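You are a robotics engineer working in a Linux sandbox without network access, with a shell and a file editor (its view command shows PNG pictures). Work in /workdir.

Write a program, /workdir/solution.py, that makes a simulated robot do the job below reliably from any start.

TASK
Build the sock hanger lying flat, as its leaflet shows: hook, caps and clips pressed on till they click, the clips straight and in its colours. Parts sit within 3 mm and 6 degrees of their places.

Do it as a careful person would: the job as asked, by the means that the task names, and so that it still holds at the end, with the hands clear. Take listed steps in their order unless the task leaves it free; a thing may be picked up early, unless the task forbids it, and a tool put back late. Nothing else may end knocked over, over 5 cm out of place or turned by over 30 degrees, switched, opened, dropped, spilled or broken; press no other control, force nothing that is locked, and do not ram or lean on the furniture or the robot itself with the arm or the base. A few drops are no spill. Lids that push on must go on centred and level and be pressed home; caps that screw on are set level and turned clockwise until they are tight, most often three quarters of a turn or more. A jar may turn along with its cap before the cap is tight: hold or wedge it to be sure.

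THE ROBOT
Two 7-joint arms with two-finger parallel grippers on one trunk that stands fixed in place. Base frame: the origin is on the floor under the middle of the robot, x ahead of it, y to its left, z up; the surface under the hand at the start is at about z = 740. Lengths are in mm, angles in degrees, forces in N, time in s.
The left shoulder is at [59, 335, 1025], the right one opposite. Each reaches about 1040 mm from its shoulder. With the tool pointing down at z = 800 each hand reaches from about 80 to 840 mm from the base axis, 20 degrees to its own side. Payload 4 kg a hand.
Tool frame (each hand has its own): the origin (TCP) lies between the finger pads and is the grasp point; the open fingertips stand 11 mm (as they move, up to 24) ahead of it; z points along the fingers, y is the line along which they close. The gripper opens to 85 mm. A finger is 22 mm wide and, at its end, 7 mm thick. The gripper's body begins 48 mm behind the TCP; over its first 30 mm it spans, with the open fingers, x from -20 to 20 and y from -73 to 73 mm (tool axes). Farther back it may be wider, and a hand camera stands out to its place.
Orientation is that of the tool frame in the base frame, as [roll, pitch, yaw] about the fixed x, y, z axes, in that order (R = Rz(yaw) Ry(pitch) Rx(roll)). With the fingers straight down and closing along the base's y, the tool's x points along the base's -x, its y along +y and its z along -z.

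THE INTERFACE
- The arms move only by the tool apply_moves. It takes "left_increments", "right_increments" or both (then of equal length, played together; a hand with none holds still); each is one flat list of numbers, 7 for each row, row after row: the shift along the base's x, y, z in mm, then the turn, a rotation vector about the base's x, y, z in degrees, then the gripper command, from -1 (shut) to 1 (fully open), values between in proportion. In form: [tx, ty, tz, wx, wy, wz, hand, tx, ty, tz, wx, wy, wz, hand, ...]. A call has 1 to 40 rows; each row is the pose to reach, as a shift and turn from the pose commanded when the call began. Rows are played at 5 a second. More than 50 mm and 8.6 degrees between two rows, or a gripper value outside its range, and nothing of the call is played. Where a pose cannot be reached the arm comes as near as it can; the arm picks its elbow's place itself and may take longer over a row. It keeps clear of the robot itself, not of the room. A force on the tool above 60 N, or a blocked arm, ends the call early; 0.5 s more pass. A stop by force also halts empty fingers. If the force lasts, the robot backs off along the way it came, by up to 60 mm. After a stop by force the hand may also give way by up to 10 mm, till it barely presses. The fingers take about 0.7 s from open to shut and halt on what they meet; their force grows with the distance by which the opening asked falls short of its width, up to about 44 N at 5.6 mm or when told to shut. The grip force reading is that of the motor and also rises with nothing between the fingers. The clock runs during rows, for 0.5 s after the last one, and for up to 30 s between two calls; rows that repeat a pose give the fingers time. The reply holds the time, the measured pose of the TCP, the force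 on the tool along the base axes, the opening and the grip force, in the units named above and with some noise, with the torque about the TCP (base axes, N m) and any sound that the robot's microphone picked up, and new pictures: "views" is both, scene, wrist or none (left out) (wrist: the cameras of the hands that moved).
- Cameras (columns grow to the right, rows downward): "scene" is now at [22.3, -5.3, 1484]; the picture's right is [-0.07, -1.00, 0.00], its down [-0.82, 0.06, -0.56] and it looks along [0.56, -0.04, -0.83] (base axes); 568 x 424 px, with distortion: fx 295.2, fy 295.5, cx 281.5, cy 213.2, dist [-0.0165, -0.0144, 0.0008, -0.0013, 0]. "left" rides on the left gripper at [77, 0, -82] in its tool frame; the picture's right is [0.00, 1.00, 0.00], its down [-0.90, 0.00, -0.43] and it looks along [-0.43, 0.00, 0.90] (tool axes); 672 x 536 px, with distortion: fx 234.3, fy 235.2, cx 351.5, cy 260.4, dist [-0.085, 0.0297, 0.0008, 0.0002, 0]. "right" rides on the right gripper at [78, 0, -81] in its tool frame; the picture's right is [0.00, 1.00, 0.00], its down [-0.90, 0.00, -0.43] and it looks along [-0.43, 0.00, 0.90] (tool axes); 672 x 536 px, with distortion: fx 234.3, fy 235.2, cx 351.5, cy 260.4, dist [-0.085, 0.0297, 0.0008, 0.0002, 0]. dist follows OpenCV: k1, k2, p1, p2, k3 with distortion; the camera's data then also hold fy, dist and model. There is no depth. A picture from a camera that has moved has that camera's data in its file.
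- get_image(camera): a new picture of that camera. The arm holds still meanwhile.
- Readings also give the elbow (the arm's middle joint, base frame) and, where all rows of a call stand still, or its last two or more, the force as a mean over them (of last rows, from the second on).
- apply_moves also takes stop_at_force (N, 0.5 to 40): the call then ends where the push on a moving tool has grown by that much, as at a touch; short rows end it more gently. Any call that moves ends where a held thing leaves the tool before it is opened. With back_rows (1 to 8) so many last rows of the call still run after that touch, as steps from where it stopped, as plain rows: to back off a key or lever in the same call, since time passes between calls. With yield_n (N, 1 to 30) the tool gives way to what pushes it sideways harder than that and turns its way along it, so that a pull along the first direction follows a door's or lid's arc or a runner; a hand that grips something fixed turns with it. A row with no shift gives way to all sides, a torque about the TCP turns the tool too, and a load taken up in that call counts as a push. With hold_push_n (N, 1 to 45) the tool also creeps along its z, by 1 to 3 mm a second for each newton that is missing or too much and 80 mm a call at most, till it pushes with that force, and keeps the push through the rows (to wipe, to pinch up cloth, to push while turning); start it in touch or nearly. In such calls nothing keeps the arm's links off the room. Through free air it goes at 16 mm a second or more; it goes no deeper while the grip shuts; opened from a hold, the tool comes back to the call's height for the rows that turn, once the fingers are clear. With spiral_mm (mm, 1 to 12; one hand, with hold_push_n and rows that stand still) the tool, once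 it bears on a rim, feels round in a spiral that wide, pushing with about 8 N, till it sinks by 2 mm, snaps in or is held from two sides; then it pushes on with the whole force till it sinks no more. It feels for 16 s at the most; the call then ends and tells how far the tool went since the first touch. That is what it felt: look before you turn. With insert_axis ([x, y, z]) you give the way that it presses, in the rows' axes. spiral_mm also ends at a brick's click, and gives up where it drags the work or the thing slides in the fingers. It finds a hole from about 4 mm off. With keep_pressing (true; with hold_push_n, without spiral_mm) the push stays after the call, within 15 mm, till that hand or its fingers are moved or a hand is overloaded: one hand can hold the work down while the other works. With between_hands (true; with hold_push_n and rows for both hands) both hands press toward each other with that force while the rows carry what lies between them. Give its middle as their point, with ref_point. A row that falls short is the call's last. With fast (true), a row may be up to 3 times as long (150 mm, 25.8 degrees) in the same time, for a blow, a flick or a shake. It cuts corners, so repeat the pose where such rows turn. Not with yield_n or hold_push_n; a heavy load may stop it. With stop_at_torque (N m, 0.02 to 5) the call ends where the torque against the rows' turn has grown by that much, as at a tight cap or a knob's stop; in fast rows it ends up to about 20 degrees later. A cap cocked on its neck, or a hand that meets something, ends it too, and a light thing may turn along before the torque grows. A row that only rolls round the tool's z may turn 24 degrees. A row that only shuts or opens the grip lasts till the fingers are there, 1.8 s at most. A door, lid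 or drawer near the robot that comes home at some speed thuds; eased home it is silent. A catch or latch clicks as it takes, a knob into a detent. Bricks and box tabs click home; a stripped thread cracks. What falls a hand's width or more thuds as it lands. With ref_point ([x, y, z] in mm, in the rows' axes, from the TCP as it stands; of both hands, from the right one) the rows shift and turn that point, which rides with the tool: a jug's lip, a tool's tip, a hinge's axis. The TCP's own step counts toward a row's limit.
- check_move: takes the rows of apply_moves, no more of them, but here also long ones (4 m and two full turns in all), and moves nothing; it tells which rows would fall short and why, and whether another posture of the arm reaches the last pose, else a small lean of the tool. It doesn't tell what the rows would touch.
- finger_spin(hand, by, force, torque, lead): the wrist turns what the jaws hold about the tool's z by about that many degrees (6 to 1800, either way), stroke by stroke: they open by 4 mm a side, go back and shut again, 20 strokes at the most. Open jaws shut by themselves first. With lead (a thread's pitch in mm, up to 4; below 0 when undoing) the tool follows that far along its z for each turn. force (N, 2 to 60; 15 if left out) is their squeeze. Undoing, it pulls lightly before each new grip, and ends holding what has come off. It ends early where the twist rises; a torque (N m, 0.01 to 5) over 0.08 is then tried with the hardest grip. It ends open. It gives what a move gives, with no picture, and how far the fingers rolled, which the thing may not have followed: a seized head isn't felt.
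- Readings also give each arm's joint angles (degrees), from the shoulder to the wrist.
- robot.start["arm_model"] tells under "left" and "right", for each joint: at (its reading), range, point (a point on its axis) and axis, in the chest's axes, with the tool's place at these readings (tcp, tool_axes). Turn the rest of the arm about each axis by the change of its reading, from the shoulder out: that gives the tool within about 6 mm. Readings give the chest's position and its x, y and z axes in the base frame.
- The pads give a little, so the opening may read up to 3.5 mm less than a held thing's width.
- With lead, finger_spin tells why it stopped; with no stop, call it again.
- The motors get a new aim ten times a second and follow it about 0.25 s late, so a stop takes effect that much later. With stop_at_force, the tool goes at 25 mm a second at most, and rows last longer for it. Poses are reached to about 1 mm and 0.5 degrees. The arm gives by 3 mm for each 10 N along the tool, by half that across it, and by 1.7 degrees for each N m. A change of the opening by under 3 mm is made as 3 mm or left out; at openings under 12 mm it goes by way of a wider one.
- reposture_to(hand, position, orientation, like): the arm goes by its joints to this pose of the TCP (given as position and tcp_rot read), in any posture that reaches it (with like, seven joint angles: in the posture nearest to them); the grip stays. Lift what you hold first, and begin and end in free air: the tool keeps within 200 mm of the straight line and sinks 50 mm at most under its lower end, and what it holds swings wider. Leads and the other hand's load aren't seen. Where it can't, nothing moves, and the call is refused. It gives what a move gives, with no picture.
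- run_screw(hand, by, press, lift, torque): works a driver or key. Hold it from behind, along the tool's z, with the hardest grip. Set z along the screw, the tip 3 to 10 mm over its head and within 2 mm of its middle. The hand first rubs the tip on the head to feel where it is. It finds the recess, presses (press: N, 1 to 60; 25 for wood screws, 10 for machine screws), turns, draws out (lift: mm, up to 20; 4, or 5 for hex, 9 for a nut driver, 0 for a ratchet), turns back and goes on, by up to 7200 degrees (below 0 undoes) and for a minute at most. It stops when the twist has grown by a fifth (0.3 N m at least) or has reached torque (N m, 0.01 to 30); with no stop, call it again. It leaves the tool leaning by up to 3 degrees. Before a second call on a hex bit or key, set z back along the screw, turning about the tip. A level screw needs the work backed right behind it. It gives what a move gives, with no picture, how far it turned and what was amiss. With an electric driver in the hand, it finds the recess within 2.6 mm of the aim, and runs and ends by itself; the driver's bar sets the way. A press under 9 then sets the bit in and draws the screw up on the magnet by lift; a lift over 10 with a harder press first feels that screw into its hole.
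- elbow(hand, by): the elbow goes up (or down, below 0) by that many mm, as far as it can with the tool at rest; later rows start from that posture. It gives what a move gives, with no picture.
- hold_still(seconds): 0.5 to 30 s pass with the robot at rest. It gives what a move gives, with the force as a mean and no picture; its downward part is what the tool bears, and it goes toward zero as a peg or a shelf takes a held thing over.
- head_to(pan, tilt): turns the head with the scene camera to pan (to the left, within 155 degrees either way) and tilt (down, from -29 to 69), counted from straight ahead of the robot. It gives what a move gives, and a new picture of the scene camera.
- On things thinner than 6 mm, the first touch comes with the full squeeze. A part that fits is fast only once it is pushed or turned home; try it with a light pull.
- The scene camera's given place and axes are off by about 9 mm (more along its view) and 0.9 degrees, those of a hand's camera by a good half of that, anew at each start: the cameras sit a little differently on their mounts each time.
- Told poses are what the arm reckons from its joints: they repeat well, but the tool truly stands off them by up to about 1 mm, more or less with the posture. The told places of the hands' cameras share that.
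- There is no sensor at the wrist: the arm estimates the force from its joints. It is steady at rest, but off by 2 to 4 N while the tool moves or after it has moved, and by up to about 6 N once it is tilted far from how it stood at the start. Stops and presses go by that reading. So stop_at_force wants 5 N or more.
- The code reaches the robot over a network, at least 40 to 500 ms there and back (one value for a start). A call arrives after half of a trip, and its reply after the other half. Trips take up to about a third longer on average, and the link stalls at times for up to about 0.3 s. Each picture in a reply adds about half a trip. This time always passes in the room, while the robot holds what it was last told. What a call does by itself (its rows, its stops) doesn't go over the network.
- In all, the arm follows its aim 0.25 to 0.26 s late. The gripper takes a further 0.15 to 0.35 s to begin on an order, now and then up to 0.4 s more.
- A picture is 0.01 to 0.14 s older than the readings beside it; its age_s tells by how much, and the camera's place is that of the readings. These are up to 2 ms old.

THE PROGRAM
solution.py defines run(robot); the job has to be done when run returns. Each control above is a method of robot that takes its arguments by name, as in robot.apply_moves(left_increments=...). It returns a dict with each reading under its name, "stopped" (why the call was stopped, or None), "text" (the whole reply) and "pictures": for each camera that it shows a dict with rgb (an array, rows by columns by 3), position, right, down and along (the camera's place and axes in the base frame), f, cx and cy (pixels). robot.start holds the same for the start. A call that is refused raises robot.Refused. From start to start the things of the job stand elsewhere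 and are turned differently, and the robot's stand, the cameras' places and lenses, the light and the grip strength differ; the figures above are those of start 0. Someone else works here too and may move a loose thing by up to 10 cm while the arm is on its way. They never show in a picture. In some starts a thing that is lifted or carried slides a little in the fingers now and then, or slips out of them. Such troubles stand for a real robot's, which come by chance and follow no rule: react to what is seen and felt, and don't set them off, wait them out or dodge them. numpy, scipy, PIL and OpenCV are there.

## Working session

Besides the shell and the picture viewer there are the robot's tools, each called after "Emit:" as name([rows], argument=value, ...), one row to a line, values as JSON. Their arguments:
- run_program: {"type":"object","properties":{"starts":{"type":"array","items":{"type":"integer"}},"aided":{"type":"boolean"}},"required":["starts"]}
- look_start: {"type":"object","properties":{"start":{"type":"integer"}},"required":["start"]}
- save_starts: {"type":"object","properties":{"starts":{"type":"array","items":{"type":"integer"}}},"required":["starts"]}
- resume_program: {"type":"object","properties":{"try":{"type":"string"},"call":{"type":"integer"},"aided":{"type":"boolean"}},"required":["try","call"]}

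Start 0 reads:
t: 0.0
left_position: [513.6, 177.7, 1034.3]
left_tcp_rot: [180.0, 0.0, 180.0]
left_contact_force: [0.0, 0.0, 0.0]
left_wrist_torque: [0.0, 0.0, 0.0]
left_width: 85.2
left_grasp_force: 0.0
left_joint angles: [-7.0, 29.9, -42.9, 77.0, 20.1, 80.8, 144.7]
left_elbow: [263.0, 362.1, 1392.0]
right_position: [431.3, -159.9, 1063.1]
right_tcp_rot: [-180.0, 0.0, 180.0]
right_contact_force: [0.0, 0.0, 0.0]
right_wrist_torque: [0.0, 0.0, 0.0]
right_width: 85.2
right_grasp_force: 0.1
right_joint angles: [-7.9, 19.0, -45.1, 86.3, 13.5, 80.3, 142.1]
right_elbow: [190.1, -354.9, 1424.2]
chest position: [0.0, -0.1, 1025.0]
chest axes: [[1.0, 0.0, 0.0], [0.0, 1.0, 0.0], [0.0, 0.0, 1.0]]
head pan, tilt: [-3.8, 55.7]
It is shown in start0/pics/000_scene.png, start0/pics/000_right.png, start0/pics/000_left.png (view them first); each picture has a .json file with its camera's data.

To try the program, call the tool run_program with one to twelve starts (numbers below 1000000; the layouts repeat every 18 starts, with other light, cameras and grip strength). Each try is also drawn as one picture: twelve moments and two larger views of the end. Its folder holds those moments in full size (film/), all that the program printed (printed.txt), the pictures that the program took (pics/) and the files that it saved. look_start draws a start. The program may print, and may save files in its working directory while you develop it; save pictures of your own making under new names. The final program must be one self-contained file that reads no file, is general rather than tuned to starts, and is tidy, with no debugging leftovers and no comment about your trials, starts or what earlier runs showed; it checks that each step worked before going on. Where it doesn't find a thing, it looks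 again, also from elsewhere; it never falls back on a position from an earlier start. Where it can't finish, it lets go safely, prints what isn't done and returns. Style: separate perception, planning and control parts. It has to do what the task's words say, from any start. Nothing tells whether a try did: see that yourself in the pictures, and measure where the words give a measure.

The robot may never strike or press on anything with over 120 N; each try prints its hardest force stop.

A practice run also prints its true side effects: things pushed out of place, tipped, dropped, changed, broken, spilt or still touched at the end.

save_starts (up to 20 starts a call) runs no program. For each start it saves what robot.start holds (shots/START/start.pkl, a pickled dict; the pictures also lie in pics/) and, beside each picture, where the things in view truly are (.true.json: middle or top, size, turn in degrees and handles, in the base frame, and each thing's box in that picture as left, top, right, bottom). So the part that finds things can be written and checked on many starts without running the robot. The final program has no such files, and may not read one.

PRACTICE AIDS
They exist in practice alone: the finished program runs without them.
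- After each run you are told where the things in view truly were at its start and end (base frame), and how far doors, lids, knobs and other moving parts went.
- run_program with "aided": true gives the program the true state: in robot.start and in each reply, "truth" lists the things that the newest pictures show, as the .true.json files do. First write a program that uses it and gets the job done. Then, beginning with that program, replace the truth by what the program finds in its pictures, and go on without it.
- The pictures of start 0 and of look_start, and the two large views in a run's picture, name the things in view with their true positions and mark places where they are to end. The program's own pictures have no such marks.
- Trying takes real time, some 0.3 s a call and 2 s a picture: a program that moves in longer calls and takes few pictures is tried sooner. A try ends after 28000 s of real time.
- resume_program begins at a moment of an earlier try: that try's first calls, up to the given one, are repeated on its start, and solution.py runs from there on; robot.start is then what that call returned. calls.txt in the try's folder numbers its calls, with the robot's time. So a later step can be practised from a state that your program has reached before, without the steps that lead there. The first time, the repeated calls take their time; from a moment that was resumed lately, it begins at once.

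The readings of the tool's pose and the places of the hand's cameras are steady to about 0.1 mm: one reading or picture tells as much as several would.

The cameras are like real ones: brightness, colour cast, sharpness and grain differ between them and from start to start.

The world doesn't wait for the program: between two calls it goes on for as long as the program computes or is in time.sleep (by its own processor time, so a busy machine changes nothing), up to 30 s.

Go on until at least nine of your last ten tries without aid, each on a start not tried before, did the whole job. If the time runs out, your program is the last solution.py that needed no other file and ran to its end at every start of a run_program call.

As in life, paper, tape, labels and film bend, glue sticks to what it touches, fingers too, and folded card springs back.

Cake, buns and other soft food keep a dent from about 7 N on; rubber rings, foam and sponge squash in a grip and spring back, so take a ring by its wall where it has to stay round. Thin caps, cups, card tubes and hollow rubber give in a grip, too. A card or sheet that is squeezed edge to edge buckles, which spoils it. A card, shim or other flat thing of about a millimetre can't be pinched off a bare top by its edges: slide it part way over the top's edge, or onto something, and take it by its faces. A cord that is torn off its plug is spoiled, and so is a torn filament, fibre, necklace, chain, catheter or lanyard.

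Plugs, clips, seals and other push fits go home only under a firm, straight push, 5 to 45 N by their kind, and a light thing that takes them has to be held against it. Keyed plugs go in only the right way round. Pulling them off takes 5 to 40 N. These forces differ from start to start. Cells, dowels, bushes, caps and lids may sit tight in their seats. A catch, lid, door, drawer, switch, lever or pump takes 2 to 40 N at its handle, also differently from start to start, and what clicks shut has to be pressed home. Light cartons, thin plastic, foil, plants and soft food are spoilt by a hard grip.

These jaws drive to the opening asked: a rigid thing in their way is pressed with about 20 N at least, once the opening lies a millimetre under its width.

```bash
cd /workdir; ls -laR . | head -50; cat start0/pics/*.json; nproc; free -g; python3 -c "import cv2, scipy, numpy; print(cv2.__version__, scipy.__version__, numpy.__version__)"
```

```text
.:
total 16
drwxr-xr-x  4 agent agent 4096 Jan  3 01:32 .
drwxr-xr-x 22 root  root  4096 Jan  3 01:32 ..
drwxr-xr-x  2 agent agent 4096 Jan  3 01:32 pics
drwxr-xr-x  3 agent agent 4096 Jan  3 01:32 start0

./pics:
total 8
drwxr-xr-x 2 agent agent 4096 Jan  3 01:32 .
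drwxr-xr-x 4 agent agent 4096 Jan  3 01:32 ..

./start0:
total 12
drwxr-xr-x 3 agent agent 4096 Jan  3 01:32 .
drwxr-xr-x 4 agent agent 4096 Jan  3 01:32 ..
drwxr-xr-x 2 agent agent 4096 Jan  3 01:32 pics

./start0/pics:
total 1388
drwxr-xr-x 2 agent agent   4096 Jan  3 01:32 .
drwxr-xr-x 3 agent agent   4096 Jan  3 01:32 ..
-rw-r--r-- 1 agent agent    272 Jan  1  1970 000_left.json
-rw-r--r-- 1 agent agent 495681 Jan  1  1970 000_left.png
-rw-r--r-- 1 agent agent    273 Jan  1  1970 000_right.json
-rw-r--r-- 1 agent agent 537636 Jan  1  1970 000_right.png
-rw-r--r-- 1 agent agent    273 Jan  1  1970 000_scene.json
-rw-r--r-- 1 agent agent 356702 Jan  1  1970 000_scene.png
{"position": [437.6, 177.0, 1116.3], "right": [-0.0001, 1.0, -0.0009], "down": [0.9031, 0.0005, 0.4294], "along": [0.4294, -0.0007, -0.9031], "f": 234.3, "cx": 351.5, "cy": 260.4, "fy": 235.2, "dist": [-0.085, 0.0297, 0.0008, 0.0002, 0], "model": "radial", "age_s": 0.043}{"position": [353.7, -159.7, 1143.1], "right": [0.0006, 1.0, -0.0001], "down": [0.9032, -0.0005, 0.4293], "along": [0.4293, -0.0004, -0.9032], "f": 234.3, "cx": 351.5, "cy": 260.4, "fy": 235.2, "dist": [-0.085, 0.0297, 0.0008, 0.0002, 0], "model": "radial", "age_s": 0.025}{"position": [22.3, -5.3, 1484.0], "right": [-0.067, -0.9978, 0.0], "down": [-0.8244, 0.0554, -0.5633], "along": [0.562, -0.0378, -0.8263], "f": 295.2, "cx": 281.5, "cy": 213.2, "fy": 295.5, "dist": [-0.0165, -0.0144, 0.0008, -0.0013, 0], "model": "radial", "age_s": 0.021}2
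               total        used        free      shared  buff/cache   available
Mem:               3           0           3           0           0           3
Swap:              0           0           0
4.12.0 1.16.1 2.3.5
```

View /workdir/start0/pics/000_scene.png

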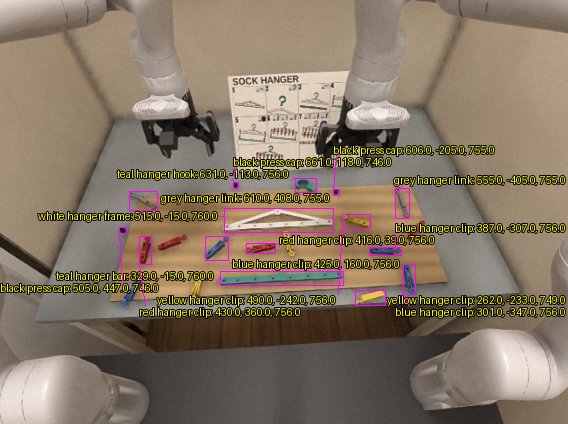

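View /workdir/start0/pics/000_right.png

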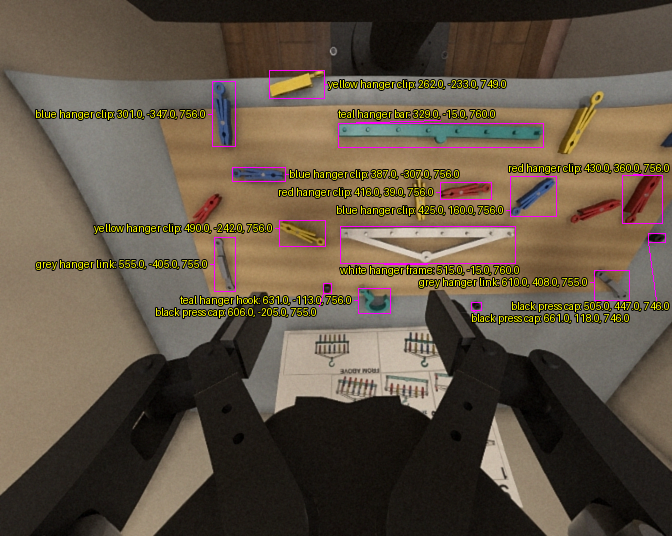

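View /workdir/start0/pics/000_left.png

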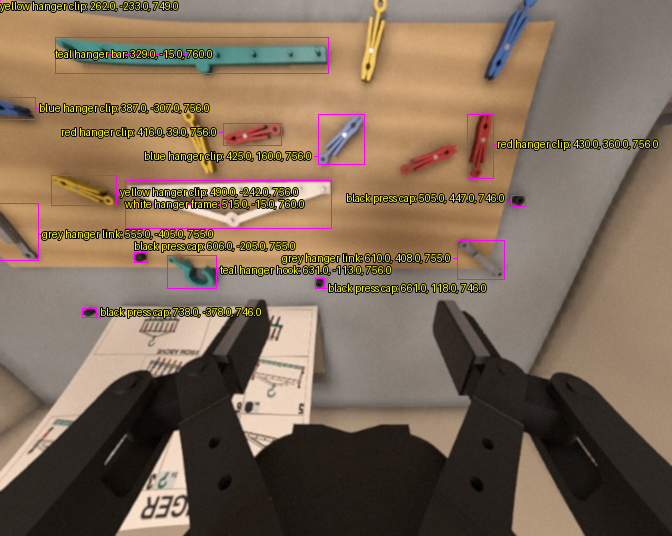

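Emit:
save_starts(starts=[0,1,2,3,4,5,6,7,8,9,10,11,12,13,14,15,16,17])

```text
shots/0: start.pkl, pics/000_scene.true.json, pics/000_right.true.json, pics/000_left.true.json
shots/1: start.pkl, pics/000_scene.true.json, pics/000_right.true.json, pics/000_left.true.json
shots/2: start.pkl, pics/000_scene.true.json, pics/000_right.true.json, pics/000_left.true.json
shots/3: start.pkl, pics/000_scene.true.json, pics/000_right.true.json, pics/000_left.true.json
shots/4: start.pkl, pics/000_scene.true.json, pics/000_right.true.json, pics/000_left.true.json
shots/5: start.pkl, pics/000_scene.true.json, pics/000_right.true.json, pics/000_left.true.json
shots/6: start.pkl, pics/000_scene.true.json, pics/000_right.true.json, pics/000_left.true.json
shots/7: start.pkl, pics/000_scene.true.json, pics/000_right.true.json, pics/000_left.true.json
shots/8: start.pkl, pics/000_scene.true.json, pics/000_right.true.json, pics/000_left.true.json
shots/9: start.pkl, pics/000_scene.true.json, pics/000_right.true.json, pics/000_left.true.json
shots/10: start.pkl, pics/000_scene.true.json, pics/000_right.true.json, pics/000_left.true.json
shots/11: start.pkl, pics/000_scene.true.json, pics/000_right.true.json, pics/000_left.true.json
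shots/12: start.pkl, pics/000_scene.true.json, pics/000_right.true.json, pics/000_left.true.json
shots/13: start.pkl, pics/000_scene.true.json, pics/000_right.true.json, pics/000_left.true.json
shots/14: start.pkl, pics/000_scene.true.json, pics/000_right.true.json, pics/000_left.true.json
shots/15: start.pkl, pics/000_scene.true.json, pics/000_right.true.json, pics/000_left.true.json
shots/16: start.pkl, pics/000_scene.true.json, pics/000_right.true.json, pics/000_left.true.json
shots/17: start.pkl, pics/000_scene.true.json, pics/000_right.true.json, pics/000_left.true.json
```

```bash
cd /workdir; ls -R shots | head -40; cat shots/0/pics/*scene*.true.json
```

```text
shots:
0
1
10
11
12
13
14
15
16
17
2
3
4
5
6
7
8
9

shots/0:
pics
start.pkl

shots/0/pics:
000_left.json
000_left.png
000_left.true.json
000_right.json
000_right.png
000_right.true.json
000_scene.json
000_scene.png
000_scene.true.json

shots/1:
pics
start.pkl

shots/1/pics:
{"time_s": 0.0, "things": [{"name": "white hanger frame", "centre": [515.0, -15.0, 760.0], "size": [320.0, 69.0, 23.0], "yaw": -90.0, "tilt": 0, "foot_top_z": [749.0, 772.0], "box": [224, 208, 333, 232]}, {"name": "teal hanger bar", "centre": [329.0, -15.0, 760.0], "size": [320.0, 27.0, 23.0], "yaw": -90.0, "tilt": 0, "foot_top_z": [749.0, 772.0], "box": [220, 271, 343, 285]}, {"name": "grey hanger link", "centre": [610.0, 408.0, 755.0], "size": [18.0, 114.0, 13.0], "yaw": -35.0, "tilt": 0, "foot_top_z": [749.0, 762.0], "box": [129, 191, 157, 210]}, {"name": "grey hanger link", "centre": [555.0, -405.0, 755.0], "size": [18.0, 114.0, 13.0], "yaw": -90.0, "tilt": 0, "foot_top_z": [749.0, 762.0], "box": [395, 188, 409, 218]}, {"name": "teal hanger hook", "centre": [631.0, -113.0, 756.0], "size": [52.0, 85.0, 14.0], "yaw": -53.0, "tilt":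 14, "foot_top_z": [738.0, 774.0], "box": [295, 178, 316, 192]}, {"name": "black press cap", "centre": [505.0, 447.0, 746.0], "size": [16.0, 16.0, 12.0], "yaw": 147.0, "tilt": 180, "foot_top_z": [740.0, 752.0], "box": [119, 227, 126, 233]}, {"name": "black press cap", "centre": [661.0, 118.0, 746.0], "size": [16.0, 16.0, 12.0], "yaw": -161.0, "tilt": 180, "foot_top_z": [740.0, 752.0], "box": [233, 182, 238, 188]}, {"name": "black press cap", "centre": [606.0, -205.0, 755.0], "size": [16.0, 16.0, 12.0], "yaw": 31.0, "tilt": 0, "foot_top_z": [749.0, 761.0], "box": [333, 189, 339, 195]}, {"name": "black press cap", "centre": [738.0, -378.0, 746.0], "size": [16.0, 16.0, 12.0], "yaw": 84.0, "tilt": 0, "foot_top_z": [740.0, 752.0]}, {"name": "red hanger clip", "centre": [416.0, 39.0, 756.0], "size": [18.0, 82.0, 14.0], "yaw": 10.0, "tilt": 0, "foot_top_z": [749.0, 763.0], "box": [246, 243, 275, 253]}, {"name": "yellow hanger clip", "centre": [262.0, -233.0, 749.0], "size": [18.0, 82.0, 14.0], "yaw": -78.0, "tilt": 90, "foot_top_z": [738.0, 759.0], "box": [355, 290, 385, 305]}, {"name": "blue hanger clip", "centre": [425.0, 160.0, 756.0], "size": [18.0, 82.0, 14.0], "yaw": -135.0, "tilt": 0, "foot_top_z": [749.0, 763.0], "box": [205, 236, 228, 260]}, {"name": "blue hanger clip", "centre": [387.0, -307.0, 756.0], "size": [18.0, 82.0, 14.0], "yaw": 175.0, "tilt": 0, "foot_top_z": [749.0, 763.0], "box": [369, 247, 401, 255]}, {"name": "yellow hanger clip", "centre": [490.0, -242.0, 756.0], "size": [18.0, 82.0, 14.0], "yaw": -25.0, "tilt": 0, "foot_top_z": [749.0, 763.0], "box": [342, 214, 370, 228]}, {"name": "red hanger clip", "centre": [430.0, 360.0, 756.0], "size": [18.0, 82.0, 14.0], "yaw": -90.0, "tilt": 0, "foot_top_z": [749.0, 763.0], "box": [139, 236, 151, 264]}, {"name":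 "blue hanger clip", "centre": [301.0, -347.0, 756.0], "size": [18.0, 82.0, 14.0], "yaw": 85.0, "tilt": 0, "foot_top_z": [749.0, 763.0], "box": [403, 264, 415, 294]}]}
```

```bash
cd /workdir; python3 -c "
import pickle
d=pickle.load(open('shots/0/start.pkl','rb'))
for k,v in d.items():
    if k=='pictures':
        for c,p in v.items(): print(c,{a:(b if a!='rgb' else b.shape) for a,b in p.items()})
    else: print(k,repr(v)[:3000])
"
cat > show_true.py <<'E'
import json,sys
for s in sys.argv[1:]:
    seen={}
    for c in ['scene','left','right']:
        for t in json.load(open(f'shots/{s}/pics/000_{c}.true.json'))['things']:
            seen[(t['name'],tuple(t['centre']))]=t
    print('---',s,len(seen))
    for k in sorted(seen):
        t=seen[k]; print({a:b for a,b in t.items() if a!='box'})
E
python3 show_true.py 0 1 2
```

```text
stopped None
text 't: 0.0\nleft_position: [513.6, 177.7, 1034.3]\nleft_tcp_rot: [180.0, 0.0, 180.0]\nleft_contact_force: [0.0, 0.0, 0.0]\nleft_wrist_torque: [0.0, 0.0, 0.0]\nleft_width: 85.2\nleft_grasp_force: 0.0\nleft_joint angles: [-7.0, 29.9, -42.9, 77.0, 20.1, 80.8, 144.7]\nleft_elbow: [263.0, 362.1, 1392.0]\nright_position: [431.3, -159.9, 1063.1]\nright_tcp_rot: [-180.0, 0.0, 180.0]\nright_contact_force: [0.0, 0.0, 0.0]\nright_wrist_torque: [0.0, 0.0, 0.0]\nright_width: 85.2\nright_grasp_force: 0.1\nright_joint angles: [-7.9, 19.0, -45.1, 86.3, 13.5, 80.3, 142.1]\nright_elbow: [190.1, -354.9, 1424.2]\nchest position: [0.0, -0.1, 1025.0]\nchest axes: [[1.0, 0.0, 0.0], [0.0, 1.0, 0.0], [0.0, 0.0, 1.0]]\nhead pan, tilt: [-3.8, 55.7]'
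t 0.0
left_position [513.6, 177.7, 1034.3]
left_tcp_rot [180.0, 0.0, 180.0]
left_contact_force [0.0, 0.0, 0.0]
left_wrist_torque [0.0, 0.0, 0.0]
left_width 85.2
left_grasp_force 0.0
left_joint angles [-7.0, 29.9, -42.9, 77.0, 20.1, 80.8, 144.7]
left_elbow [263.0, 362.1, 1392.0]
right_position [431.3, -159.9, 1063.1]
right_tcp_rot [-180.0, 0.0, 180.0]
right_contact_force [0.0, 0.0, 0.0]
right_wrist_torque [0.0, 0.0, 0.0]
right_width 85.2
right_grasp_force 0.1
right_joint angles [-7.9, 19.0, -45.1, 86.3, 13.5, 80.3, 142.1]
right_elbow [190.1, -354.9, 1424.2]
chest position [0.0, -0.1, 1025.0]
chest axes [[1.0, 0.0, 0.0], [0.0, 1.0, 0.0], [0.0, 0.0, 1.0]]
head pan, tilt [-3.8, 55.7]
scene {'position': array([  22.3,   -5.3, 1484. ]), 'right': array([-0.067 , -0.9978,  0.    ]), 'down': array([-0.8244,  0.0554, -0.5633]), 'along': array([ 0.562 , -0.0378, -0.8263]), 'f': 295.2, 'cx': 281.5, 'cy': 213.2, 'fy': 295.5, 'dist': array([-0.0165, -0.0144,  0.0008, -0.0013,  0.    ]), 'model': 'radial', 'age_s': 0.021, 'rgb': (424, 568, 3)}
right {'position': array([ 353.7, -159.7, 1143.1]), 'right': array([ 6.e-04,  1.e+00, -1.e-04]), 'down': array([ 9.032e-01, -5.000e-04,  4.293e-01]), 'along': array([ 4.293e-01, -4.000e-04, -9.032e-01]), 'f': 234.3, 'cx': 351.5, 'cy': 260.4, 'fy': 235.2, 'dist': array([-0.085 ,  0.0297,  0.0008,  0.0002,  0.    ]), 'model': 'radial', 'age_s': 0.025, 'rgb': (536, 672, 3)}
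left {'position': array([ 437.6,  177. , 1116.3]), 'right': array([-1.e-04,  1.e+00, -9.e-04]), 'down': array([9.031e-01, 5.000e-04, 4.294e-01]), 'along': array([ 4.294e-01, -7.000e-04, -9.031e-01]), 'f': 234.3, 'cx': 351.5, 'cy': 260.4, 'fy': 235.2, 'dist': array([-0.085 ,  0.0297,  0.0008,  0.0002,  0.    ]), 'model': 'radial', 'age_s': 0.043, 'rgb': (536, 672, 3)}
arm_model {'left': {'at': [-6.98, 29.85, -42.9, 76.99, 20.08, 80.78, 144.75], 'range': [[-175.0, 175.0], [-126.0, 126.0], [-175.0, 175.0], [2.0, 145.0], [-175.0, 175.0], [-117.0, 117.0], [-175.0, 175.0]], 'point': [[60.0, 330.0, -128.4], [59.3, 335.3, 0.0], [162.5, 354.4, 182.5], [263.3, 362.0, 367.1], [428.2, 238.3, 335.9], [513.5, 177.8, 318.9], [513.4, 177.7, 151.5]], 'axis': [[0.0, 0.0, -1.0], [-0.1216, 0.9926, 0.0], [0.4941, 0.0605, 0.8673], [0.4969, 0.7989, -0.3388], [0.8063, -0.5694, -0.1601], [0.5768, 0.8169, 0.0001], [0.0002, 0.0, -1.0]], 'slides': [False, False, False, False, False, False, False], 'tcp': [513.5, 177.7, 9.4], 'tool_axes': [[-1.0, -0.0004, -0.0002], [-0.0004, 1.0, 0.0], [0.0002, 0.0, -1.0]]}, 'right': {'at': [-7.91, 18.99, -45.06, 86.31, 13.48, 80.28, 142.11], 'range': [[-175.0, 175.0], [-126.0, 126.0], [-175.0, 175.0], [2.0, 145.0], [-175.0, 175.0], [-117.0, 117.0], [-175.0, 175.0]], 'point': [[60.0, -330.0, -128.4], [59.3, -335.3, 0.0], [126.2, -351.1, 198.9], [190.4, -355.4, 399.3], [349.0, -224.2, 365.7], [431.3, -160.0, 347.8], [431.2, -159.8, 180.3]], 'axis': [[0.0, 0.0, 1.0], [0.1375, 0.9905, 0.0], [-0.3224, 0.0448, -0.9455], [-0.5658, 0.7917, 0.2304], [-0.7781, -0.6052, 0.1685], [-0.6139, 0.7894, 0.0006], [0.0002, -0.0007, 1.0]], 'slides': [False, False, False, False, False, False, False], 'tcp': [431.1, -159.7, 38.3], 'tool_axes': [[-1.0, 0.0003, 0.0002], [0.0003, 1.0, 0.0007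], [-0.0002, 0.0007, -1.0]]}}
--- 0 16
{'name': 'black press cap', 'centre': [505.0, 447.0, 746.0], 'size': [16.0, 16.0, 12.0], 'yaw': 147.0, 'tilt': 180, 'foot_top_z': [740.0, 752.0]}
{'name': 'black press cap', 'centre': [606.0, -205.0, 755.0], 'size': [16.0, 16.0, 12.0], 'yaw': 31.0, 'tilt': 0, 'foot_top_z': [749.0, 761.0]}
{'name': 'black press cap', 'centre': [661.0, 118.0, 746.0], 'size': [16.0, 16.0, 12.0], 'yaw': -161.0, 'tilt': 180, 'foot_top_z': [740.0, 752.0]}
{'name': 'black press cap', 'centre': [738.0, -378.0, 746.0], 'size': [16.0, 16.0, 12.0], 'yaw': 84.0, 'tilt': 0, 'foot_top_z': [740.0, 752.0]}
{'name': 'blue hanger clip', 'centre': [301.0, -347.0, 756.0], 'size': [18.0, 82.0, 14.0], 'yaw': 85.0, 'tilt': 0, 'foot_top_z': [749.0, 763.0]}
{'name': 'blue hanger clip', 'centre': [387.0, -307.0, 756.0], 'size': [18.0, 82.0, 14.0], 'yaw': 175.0, 'tilt': 0, 'foot_top_z': [749.0, 763.0]}
{'name': 'blue hanger clip', 'centre': [425.0, 160.0, 756.0], 'size': [18.0, 82.0, 14.0], 'yaw': -135.0, 'tilt': 0, 'foot_top_z': [749.0, 763.0]}
{'name': 'grey hanger link', 'centre': [555.0, -405.0, 755.0], 'size': [18.0, 114.0, 13.0], 'yaw': -90.0, 'tilt': 0, 'foot_top_z': [749.0, 762.0]}
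{'name': 'grey hanger link', 'centre': [610.0, 408.0, 755.0], 'size': [18.0, 114.0, 13.0], 'yaw': -35.0, 'tilt': 0, 'foot_top_z': [749.0, 762.0]}
{'name': 'red hanger clip', 'centre': [416.0, 39.0, 756.0], 'size': [18.0, 82.0, 14.0], 'yaw': 10.0, 'tilt': 0, 'foot_top_z': [749.0, 763.0]}
{'name': 'red hanger clip', 'centre': [430.0, 360.0, 756.0], 'size': [18.0, 82.0, 14.0], 'yaw': -90.0, 'tilt': 0, 'foot_top_z': [749.0, 763.0]}
{'name': 'teal hanger bar', 'centre': [329.0, -15.0, 760.0], 'size': [320.0, 27.0, 23.0], 'yaw': -90.0, 'tilt': 0, 'foot_top_z': [749.0, 772.0]}
{'name': 'teal hanger hook', 'centre': [631.0, -113.0, 756.0], 'size': [52.0, 85.0, 14.0], 'yaw': -53.0, 'tilt': 14, 'foot_top_z': [738.0, 774.0]}
{'name': 'white hanger frame', 'centre': [515.0, -15.0, 760.0], 'size': [320.0, 69.0, 23.0], 'yaw': -90.0, 'tilt': 0, 'foot_top_z': [749.0, 772.0]}
{'name': 'yellow hanger clip', 'centre': [262.0, -233.0, 749.0], 'size': [18.0, 82.0, 14.0], 'yaw': -78.0, 'tilt': 90, 'foot_top_z': [738.0, 759.0]}
{'name': 'yellow hanger clip', 'centre': [490.0, -242.0, 756.0], 'size': [18.0, 82.0, 14.0], 'yaw': -25.0, 'tilt': 0, 'foot_top_z': [749.0, 763.0]}
--- 1 16
{'name': 'black press cap', 'centre': [739.0, -336.0, 755.0], 'size': [16.0, 16.0, 12.0], 'yaw': 174.0, 'tilt': 0, 'foot_top_z': [749.0, 761.0]}
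{'name': 'black press cap', 'centre': [774.0, 279.0, 755.0], 'size': [16.0, 16.0, 12.0], 'yaw': -176.0, 'tilt': 0, 'foot_top_z': [749.0, 761.0]}
{'name': 'black press cap', 'centre': [840.0, -226.0, 746.0], 'size': [16.0, 16.0, 12.0], 'yaw': -2.0, 'tilt': 0, 'foot_top_z': [740.0, 752.0]}
{'name': 'black press cap', 'centre': [873.0, 442.0, 746.0], 'size': [16.0, 16.0, 12.0], 'yaw': 81.0, 'tilt': 0, 'foot_top_z': [740.0, 752.0]}
{'name': 'blue hanger clip', 'centre': [523.0, -143.0, 756.0], 'size': [18.0, 82.0, 14.0], 'yaw': 80.0, 'tilt': 0, 'foot_top_z': [749.0, 763.0]}
{'name': 'blue hanger clip', 'centre': [563.0, 283.0, 756.0], 'size': [18.0, 82.0, 14.0], 'yaw': -159.0, 'tilt': 0, 'foot_top_z': [749.0, 763.0]}
{'name': 'blue hanger clip', 'centre': [643.0, -141.0, 756.0], 'size': [18.0, 82.0, 14.0], 'yaw': 69.0, 'tilt': 0, 'foot_top_z': [749.0, 763.0]}
{'name': 'grey hanger link', 'centre': [765.0, 479.0, 755.0], 'size': [18.0, 114.0, 13.0], 'yaw': 98.0, 'tilt': 0, 'foot_top_z': [749.0, 762.0]}
{'name': 'grey hanger link', 'centre': [785.0, -315.0, 755.0], 'size': [18.0, 114.0, 13.0], 'yaw': -178.0, 'tilt': 0, 'foot_top_z': [749.0, 762.0]}
{'name': 'red hanger clip', 'centre': [509.0, 410.0, 756.0], 'size': [18.0, 82.0, 14.0], 'yaw': -40.0, 'tilt': 0, 'foot_top_z': [749.0, 763.0]}
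{'name': 'red hanger clip', 'centre': [611.0, 128.0, 756.0], 'size': [18.0, 82.0, 14.0], 'yaw': -17.0, 'tilt': 0, 'foot_top_z': [749.0, 763.0]}
{'name': 'teal hanger bar', 'centre': [514.0, 83.0, 760.0], 'size': [320.0, 27.0, 23.0], 'yaw': -89.0, 'tilt': 0, 'foot_top_z': [749.0, 772.0]}
{'name': 'teal hanger hook', 'centre': [778.0, -137.0, 756.0], 'size': [52.0, 85.0, 14.0], 'yaw': -43.0, 'tilt': 0, 'foot_top_z': [749.0, 763.0]}
{'name': 'white hanger frame', 'centre': [700.0, 85.0, 760.0], 'size': [320.0, 69.0, 23.0], 'yaw': -89.0, 'tilt': 0, 'foot_top_z': [749.0, 772.0]}
{'name': 'yellow hanger clip', 'centre': [629.0, -333.0, 756.0], 'size': [18.0, 82.0, 14.0], 'yaw': -46.0, 'tilt': 0, 'foot_top_z': [749.0, 763.0]}
{'name': 'yellow hanger clip', 'centre': [671.0, -232.0, 756.0], 'size': [18.0, 82.0, 14.0], 'yaw': 139.0, 'tilt': 0, 'foot_top_z': [749.0, 763.0]}
--- 2 16
{'name': 'black press cap', 'centre': [607.0, 302.0, 755.0], 'size': [16.0, 16.0, 12.0], 'yaw': -156.0, 'tilt': 0, 'foot_top_z': [749.0, 761.0]}
{'name': 'black press cap', 'centre': [641.0, 290.0, 755.0], 'size': [16.0, 16.0, 12.0], 'yaw': 59.0, 'tilt': 0, 'foot_top_z': [749.0, 761.0]}
{'name': 'black press cap', 'centre': [672.0, -116.0, 755.0], 'size': [16.0, 16.0, 12.0], 'yaw': -80.0, 'tilt': 0, 'foot_top_z': [749.0, 761.0]}
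{'name': 'black press cap', 'centre': [758.0, -257.0, 746.0], 'size': [16.0, 16.0, 12.0], 'yaw': -96.0, 'tilt': 0, 'foot_top_z': [740.0, 752.0]}
{'name': 'blue hanger clip', 'centre': [436.0, 258.0, 756.0], 'size': [18.0, 82.0, 14.0], 'yaw': -98.0, 'tilt': 0, 'foot_top_z': [749.0, 763.0]}
{'name': 'blue hanger clip', 'centre': [504.0, -11.0, 756.0], 'size': [18.0, 82.0, 14.0], 'yaw': 67.0, 'tilt': 0, 'foot_top_z': [749.0, 763.0]}
{'name': 'blue hanger clip', 'centre': [520.0, -298.0, 756.0], 'size': [18.0, 82.0, 14.0], 'yaw': 176.0, 'tilt': 0, 'foot_top_z': [749.0, 763.0]}
{'name': 'grey hanger link', 'centre': [711.0, 188.0, 755.0], 'size': [18.0, 114.0, 13.0], 'yaw': -14.0, 'tilt': 0, 'foot_top_z': [749.0, 762.0]}
{'name': 'grey hanger link', 'centre': [815.0, -351.0, 746.0], 'size': [18.0, 114.0, 13.0], 'yaw': -5.0, 'tilt': 0, 'foot_top_z': [740.0, 753.0]}
{'name': 'red hanger clip', 'centre': [439.0, 369.0, 756.0], 'size': [18.0, 82.0, 14.0], 'yaw': 169.0, 'tilt': 0, 'foot_top_z': [749.0, 763.0]}
{'name': 'red hanger clip', 'centre': [567.0, 484.0, 754.0], 'size': [18.0, 82.0, 14.0], 'yaw': -129.0, 'tilt': 14, 'foot_top_z': [739.0, 768.0]}
{'name': 'teal hanger bar', 'centre': [429.0, 35.0, 760.0], 'size': [320.0, 27.0, 23.0], 'yaw': -90.0, 'tilt': 0, 'foot_top_z': [749.0, 772.0]}
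{'name': 'teal hanger hook', 'centre': [629.0, -239.0, 756.0], 'size': [52.0, 85.0, 14.0], 'yaw': 13.0, 'tilt': 0, 'foot_top_z': [749.0, 763.0]}
{'name': 'white hanger frame', 'centre': [615.0, 35.0, 760.0], 'size': [320.0, 69.0, 23.0], 'yaw': -90.0, 'tilt': 0, 'foot_top_z': [749.0, 772.0]}
{'name': 'yellow hanger clip', 'centre': [396.0, -184.0, 756.0], 'size': [18.0, 82.0, 14.0], 'yaw': 110.0, 'tilt': 0, 'foot_top_z': [749.0, 763.0]}
{'name': 'yellow hanger clip', 'centre': [564.0, -408.0, 755.0], 'size': [18.0, 82.0, 14.0], 'yaw': 1.0, 'tilt': 12, 'foot_top_z': [740.0, 771.0]}
```

```bash
cd /workdir; mkdir -p v; python3 -c "
import cv2,numpy as np
im=cv2.imread('shots/0/pics/000_scene.png')
cv2.imwrite('v/a.png',cv2.resize(im[50:330,80:480],None,fx=3.5,fy=3.5,interpolation=cv2.INTER_CUBIC))
im=[cv2.imread(f'shots/{i}/pics/000_scene.png') for i in range(1,7)]
print([i.shape for i in im])
im=[cv2.resize(i,(568,424)) for i in im]
cv2.imwrite('v/b.png',np.vstack([np.hstack(im[:3]),np.hstack(im[3:])]))
"
```

```text
[(424, 568, 3), (424, 568, 3), (424, 568, 3), (424, 568, 3), (424, 568, 3), (424, 568, 3)]
```

View /workdir/v/a.png

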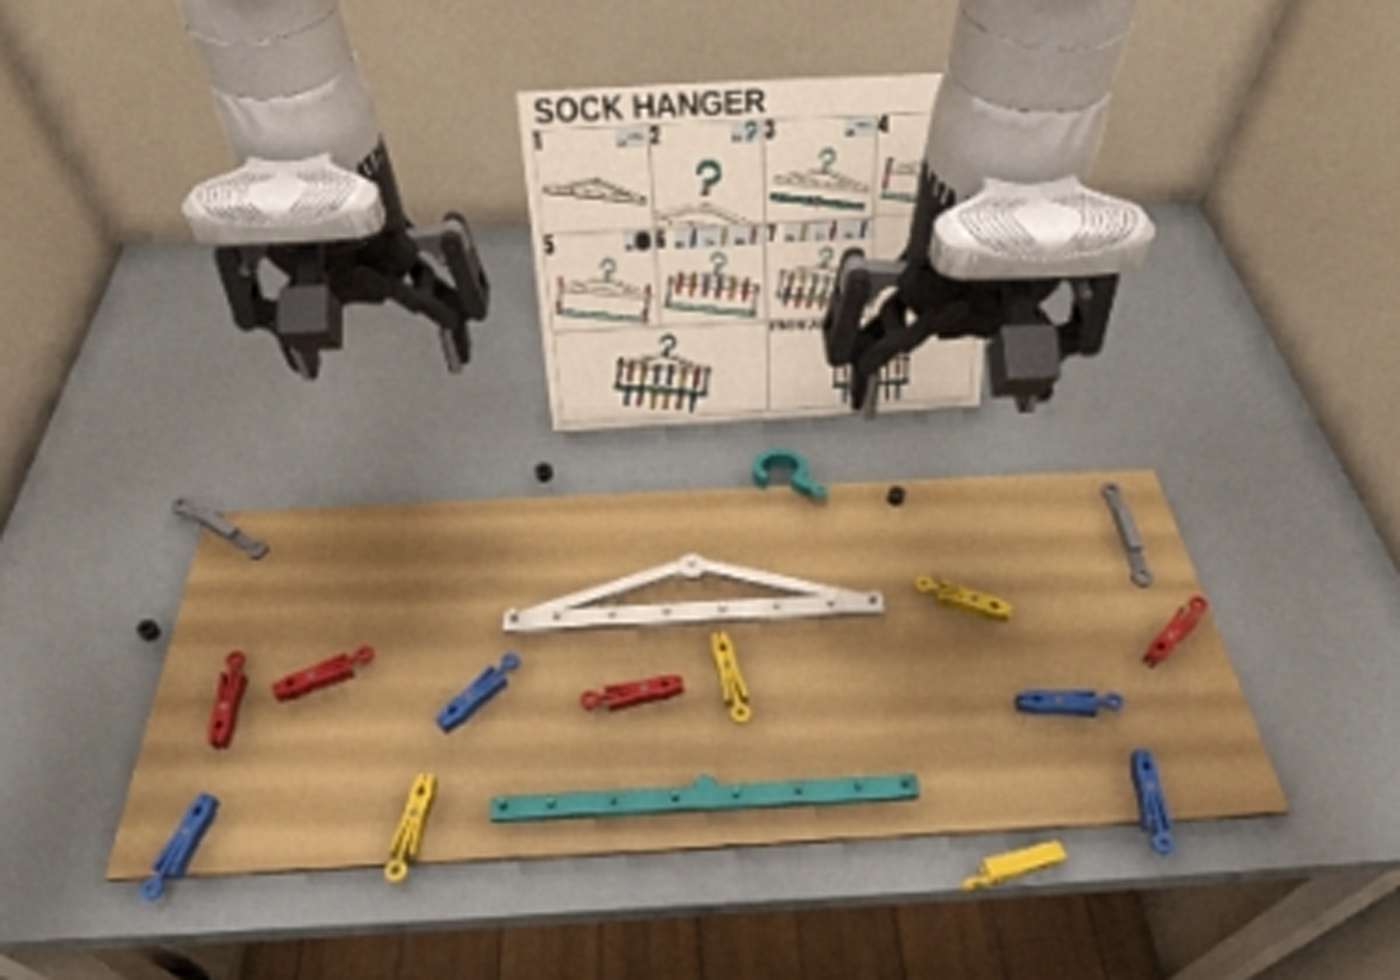

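View /workdir/v/b.png

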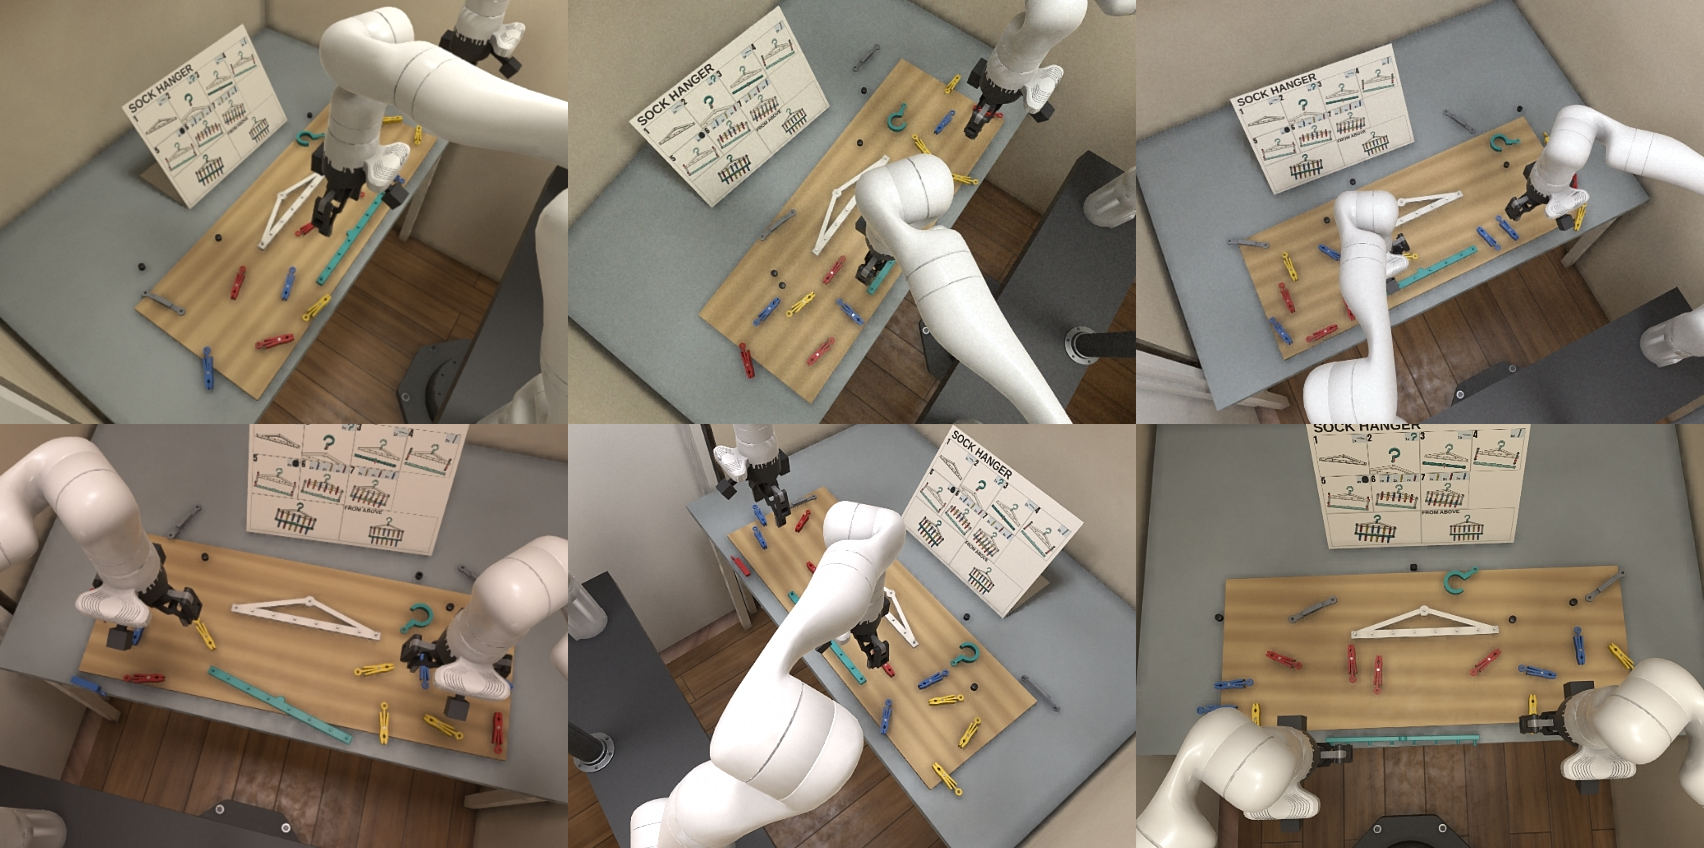

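```bash
cd /workdir; python3 -c "
import cv2,numpy as np
for n,r in (('a',range(7,13)),('b',[13,14,15,16,17,0])):
    im=[cv2.imread(f'shots/{i}/pics/000_scene.png') for i in r]
    cv2.imwrite(f'v/{n}.png',np.vstack([np.hstack(im[:3]),np.hstack(im[3:])]))
"
cat > show_true.py <<'E'
import json,sys,pickle
for s in sys.argv[1:]:
    seen={}
    for c in ['scene','left','right']:
        for t in json.load(open(f'shots/{s}/pics/000_{c}.true.json'))['things']:
            seen[(t['name'],tuple(t['centre']))]=t
    d=pickle.load(open(f'shots/{s}/start.pkl','rb'))
    print('---',s,len(seen),d['left_position'],d['left_tcp_rot'],d['right_position'],d['right_tcp_rot'],d['pictures']['scene']['position'],d.get('head pan, tilt'),d['chest position'])
    for k in sorted(seen):
        t=seen[k]
        if t['tilt']!=0 or 'frame' in k[0] or 'bar' in k[0] or 'hanger' not in k[0] and 'cap' not in k[0]: print('   ',t['name'],t['centre'],t['yaw'],t['tilt'],t['foot_top_z'])
E
python3 show_true.py $(seq 0 17)
```

```text
--- 0 16 [513.6, 177.7, 1034.3] [180.0, 0.0, 180.0] [431.3, -159.9, 1063.1] [-180.0, 0.0, 180.0] [  22.3   -5.3 1484. ] [-3.8, 55.7] [0.0, -0.1, 1025.0]
    black press cap [505.0, 447.0, 746.0] 147.0 180 [740.0, 752.0]
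    black press cap [661.0, 118.0, 746.0] -161.0 180 [740.0, 752.0]
    teal hanger bar [329.0, -15.0, 760.0] -90.0 0 [749.0, 772.0]
    teal hanger hook [631.0, -113.0, 756.0] -53.0 14 [738.0, 774.0]
    white hanger frame [515.0, -15.0, 760.0] -90.0 0 [749.0, 772.0]
    yellow hanger clip [262.0, -233.0, 749.0] -78.0 90 [738.0, 759.0]
--- 1 16 [480.2, 254.0, 1062.3] [180.0, 0.0, 180.0] [442.2, -126.0, 1073.6] [-180.0, 0.0, 180.0] [ 298.4  665.8 1658. ] None [0.1, 0.1, 1024.8]
    teal hanger bar [514.0, 83.0, 760.0] -89.0 0 [749.0, 772.0]
    white hanger frame [700.0, 85.0, 760.0] -89.0 0 [749.0, 772.0]
--- 2 16 [433.4, 153.0, 1062.0] [-180.0, 0.0, -180.0] [426.9, -171.6, 1073.0] [180.0, 0.1, 179.9] [ 391.6  323.8 1833.1] None [-0.0, -0.1, 1024.9]
    red hanger clip [567.0, 484.0, 754.0] -129.0 14 [739.0, 768.0]
    teal hanger bar [429.0, 35.0, 760.0] -90.0 0 [749.0, 772.0]
    white hanger frame [615.0, 35.0, 760.0] -90.0 0 [749.0, 772.0]
    yellow hanger clip [564.0, -408.0, 755.0] 1.0 12 [740.0, 771.0]
--- 3 16 [490.2, 234.6, 993.2] [-180.0, 0.0, -180.0] [443.4, -120.5, 1042.7] [180.0, -0.1, 179.8] [ 152.9  316.  2170.3] None [-0.2, -0.2, 1024.9]
    black press cap [808.0, -357.0, 746.0] -81.0 180 [740.0, 752.0]
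    teal hanger bar [488.0, 124.0, 760.0] -89.0 0 [749.0, 772.0]
    white hanger frame [666.0, 85.0, 760.0] -90.0 0 [749.0, 772.0]
    yellow hanger clip [441.0, -331.0, 756.0] -133.0 17 [739.0, 773.0]
--- 4 16 [436.0, 146.1, 1064.0] [-180.0, 0.0, 180.0] [456.4, -295.6, 1026.3] [-180.0, 0.1, -180.0] [ 175.9 -122.5 1816.4] None [-0.0, 0.0, 1024.6]
    black press cap [759.0, -277.0, 746.0] 106.0 180 [740.0, 752.0]
    grey hanger link [772.0, 266.0, 751.0] 69.0 5 [740.0, 763.0]
    grey hanger link [774.0, -408.0, 751.0] 144.0 7 [740.0, 763.0]
    teal hanger bar [411.0, -45.0, 760.0] -104.0 0 [749.0, 772.0]
    white hanger frame [617.0, -57.0, 760.0] -89.0 0 [749.0, 772.0]
--- 5 16 [527.4, 130.7, 1029.1] [180.0, 0.0, -180.0] [491.4, -234.1, 994.6] [-180.0, 0.1, 179.9] [ 232.9 -540.9 1751.8] None [0.0, 0.1, 1024.8]
    grey hanger link [854.0, -494.0, 748.0] 1.0 111 [737.0, 759.0]
    teal hanger bar [529.0, -65.0, 760.0] -90.0 0 [749.0, 772.0]
    white hanger frame [715.0, -65.0, 760.0] -90.0 0 [749.0, 772.0]
--- 6 16 [441.7, 128.6, 1038.6] [-180.0, -0.1, -179.9] [473.5, -266.7, 1034.3] [180.0, 0.1, -180.0] [ 449.   -41.1 1856.5] None [-0.1, -0.1, 1024.8]
    black press cap [842.0, -46.0, 748.0] -92.0 90 [736.0, 759.0]
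    teal hanger bar [459.0, -10.0, 753.0] -91.0 90 [740.0, 767.0]
    white hanger frame [715.0, -65.0, 760.0] -90.0 0 [749.0, 772.0]
--- 7 16 [488.4, 238.5, 1068.2] [180.0, 0.0, -180.0] [436.6, -145.3, 1062.6] [179.9, 0.1, 179.9] [ 473.1 -294.  1817.7] None [-0.0, 0.2, 1024.8]
    teal hanger bar [524.0, 2.0, 760.0] 91.0 0 [749.0, 772.0]
    white hanger frame [665.0, 35.0, 760.0] -90.0 0 [749.0, 772.0]
    yellow hanger clip [481.0, -411.0, 755.0] 7.0 11 [740.0, 770.0]
--- 8 16 [507.3, 194.6, 1034.9] [-180.0, 0.0, -180.0] [419.2, -188.1, 1073.1] [-180.0, -0.1, 180.0] [ 341.9  300.8 1842.8] None [-0.1, 0.2, 1024.7]
    blue hanger clip [393.0, 304.0, 757.0] -84.0 14 [740.0, 774.0]
    teal hanger bar [429.0, 85.0, 760.0] -90.0 0 [749.0, 772.0]
    teal hanger hook [739.0, -117.0, 754.0] -5.0 15 [740.0, 768.0]
    white hanger frame [615.0, 85.0, 760.0] -90.0 0 [749.0, 772.0]
    yellow hanger clip [450.0, -381.0, 749.0] -2.0 90 [738.0, 759.0]
--- 9 16 [492.3, 230.4, 1034.2] [-180.0, 0.0, 180.0] [500.2, -212.0, 1021.7] [-180.0, 0.0, 180.0] [ 222.5   62.2 1859.3] None [-0.0, -0.1, 1024.9]
    grey hanger link [738.0, -342.0, 753.0] -169.0 23 [739.0, 766.0]
    teal hanger bar [357.0, 76.0, 751.0] 94.0 0 [740.0, 763.0]
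    white hanger frame [616.0, 35.0, 760.0] -90.0 0 [749.0, 772.0]
--- 10 16 [428.1, 165.9, 1057.5] [180.0, -0.1, 179.9] [436.7, -141.7, 1064.5] [-179.9, 0.0, 180.0] [ 439.2  378.4 1841.5] None [0.1, -0.1, 1024.8]
    grey hanger link [758.0, -413.0, 753.0] 75.0 20 [739.0, 767.0]
    grey hanger link [773.0, 480.0, 754.0] -71.0 20 [739.0, 769.0]
    teal hanger bar [479.0, 35.0, 760.0] -90.0 0 [749.0, 772.0]
    white hanger frame [665.0, 35.0, 760.0] -90.0 0 [749.0, 772.0]
--- 11 16 [536.8, 85.0, 1003.2] [180.0, 0.0, 180.0] [469.9, -273.3, 1053.2] [179.9, 0.0, 179.9] [  26.9 -101.4 2174. ] None [-0.1, 0.0, 1024.8]
    red hanger clip [388.0, 385.0, 753.0] -122.0 15 [739.0, 768.0]
    teal hanger bar [429.0, -65.0, 760.0] -90.0 0 [749.0, 772.0]
    white hanger frame [615.0, -65.0, 760.0] -90.0 0 [749.0, 772.0]
--- 12 16 [472.1, 271.1, 1024.3] [-179.9, 0.1, 180.0] [512.2, -181.8, 1047.5] [-180.0, 0.1, 179.9] [ 269.9   38.6 1835.4] None [-0.0, 0.1, 1024.8]
    red hanger clip [423.0, 158.0, 749.0] -89.0 90 [738.0, 759.0]
    teal hanger bar [479.0, -15.0, 760.0] -90.0 0 [749.0, 772.0]
    white hanger frame [665.0, -15.0, 760.0] -90.0 0 [749.0, 772.0]
--- 13 16 [527.9, 130.0, 1005.5] [179.9, 0.0, -179.9] [486.1, -243.5, 1023.5] [-180.0, 0.1, -180.0] [ 265.  -348.6 1870.5] None [-0.0, -0.1, 1024.7]
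    teal hanger bar [473.0, -71.0, 760.0] -72.0 0 [749.0, 772.0]
    white hanger frame [613.0, -75.0, 760.0] -80.0 0 [749.0, 772.0]
--- 14 16 [488.8, 237.0, 1015.1] [180.0, 0.0, 180.0] [476.9, -259.9, 1021.2] [179.9, 0.0, 180.0] [ 487.3  533.9 1722.3] None [-0.1, 0.0, 1024.8]
    teal hanger bar [471.0, 79.0, 757.0] 84.0 13 [738.0, 776.0]
    white hanger frame [715.0, -13.0, 760.0] -89.0 0 [749.0, 772.0]
    yellow hanger clip [503.0, -460.0, 755.0] 35.0 13 [739.0, 771.0]
--- 15 16 [501.2, 212.3, 1040.8] [-180.0, 0.3, 179.9] [428.8, -166.0, 1074.3] [-180.0, 0.0, 180.0] [ -52.6  340.1 1627.5] None [-0.1, 0.0, 1024.8]
    grey hanger link [749.0, 365.0, 752.0] 64.0 6 [740.0, 765.0]
    teal hanger bar [420.0, -38.0, 760.0] -90.0 0 [749.0, 772.0]
    white hanger frame [548.0, -13.0, 760.0] -86.0 0 [749.0, 772.0]
--- 16 16 [447.1, 104.4, 1065.8] [180.0, -0.1, 179.9] [460.3, -289.2, 1015.7] [179.9, -0.1, 179.8] [ 114.5  493.  2020.9] None [-0.0, -0.2, 1024.8]
    blue hanger clip [588.0, -549.0, 757.0] -6.0 14 [740.0, 774.0]
    teal hanger bar [525.0, -112.0, 760.0] -90.0 0 [749.0, 772.0]
    white hanger frame [711.0, -111.0, 760.0] -90.0 0 [749.0, 772.0]
    yellow hanger clip [464.0, -193.0, 749.0] -82.0 90 [738.0, 759.0]
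--- 17 16 [511.3, 183.9, 1050.0] [-180.0, 0.0, -179.9] [490.2, -235.3, 1020.5] [-180.0, 0.1, 179.9] [  26.     4.2 1488.2] [2.9, 52.7] [-0.0, 0.2, 1024.9]
    grey hanger link [806.0, 415.0, 753.0] -106.0 6 [740.0, 766.0]
    teal hanger bar [497.0, 11.0, 760.0] -105.0 0 [749.0, 772.0]
    white hanger frame [665.0, 35.0, 760.0] -90.0 0 [749.0, 772.0]
    yellow hanger clip [419.0, -348.0, 749.0] -101.0 90 [738.0, 759.0]
```

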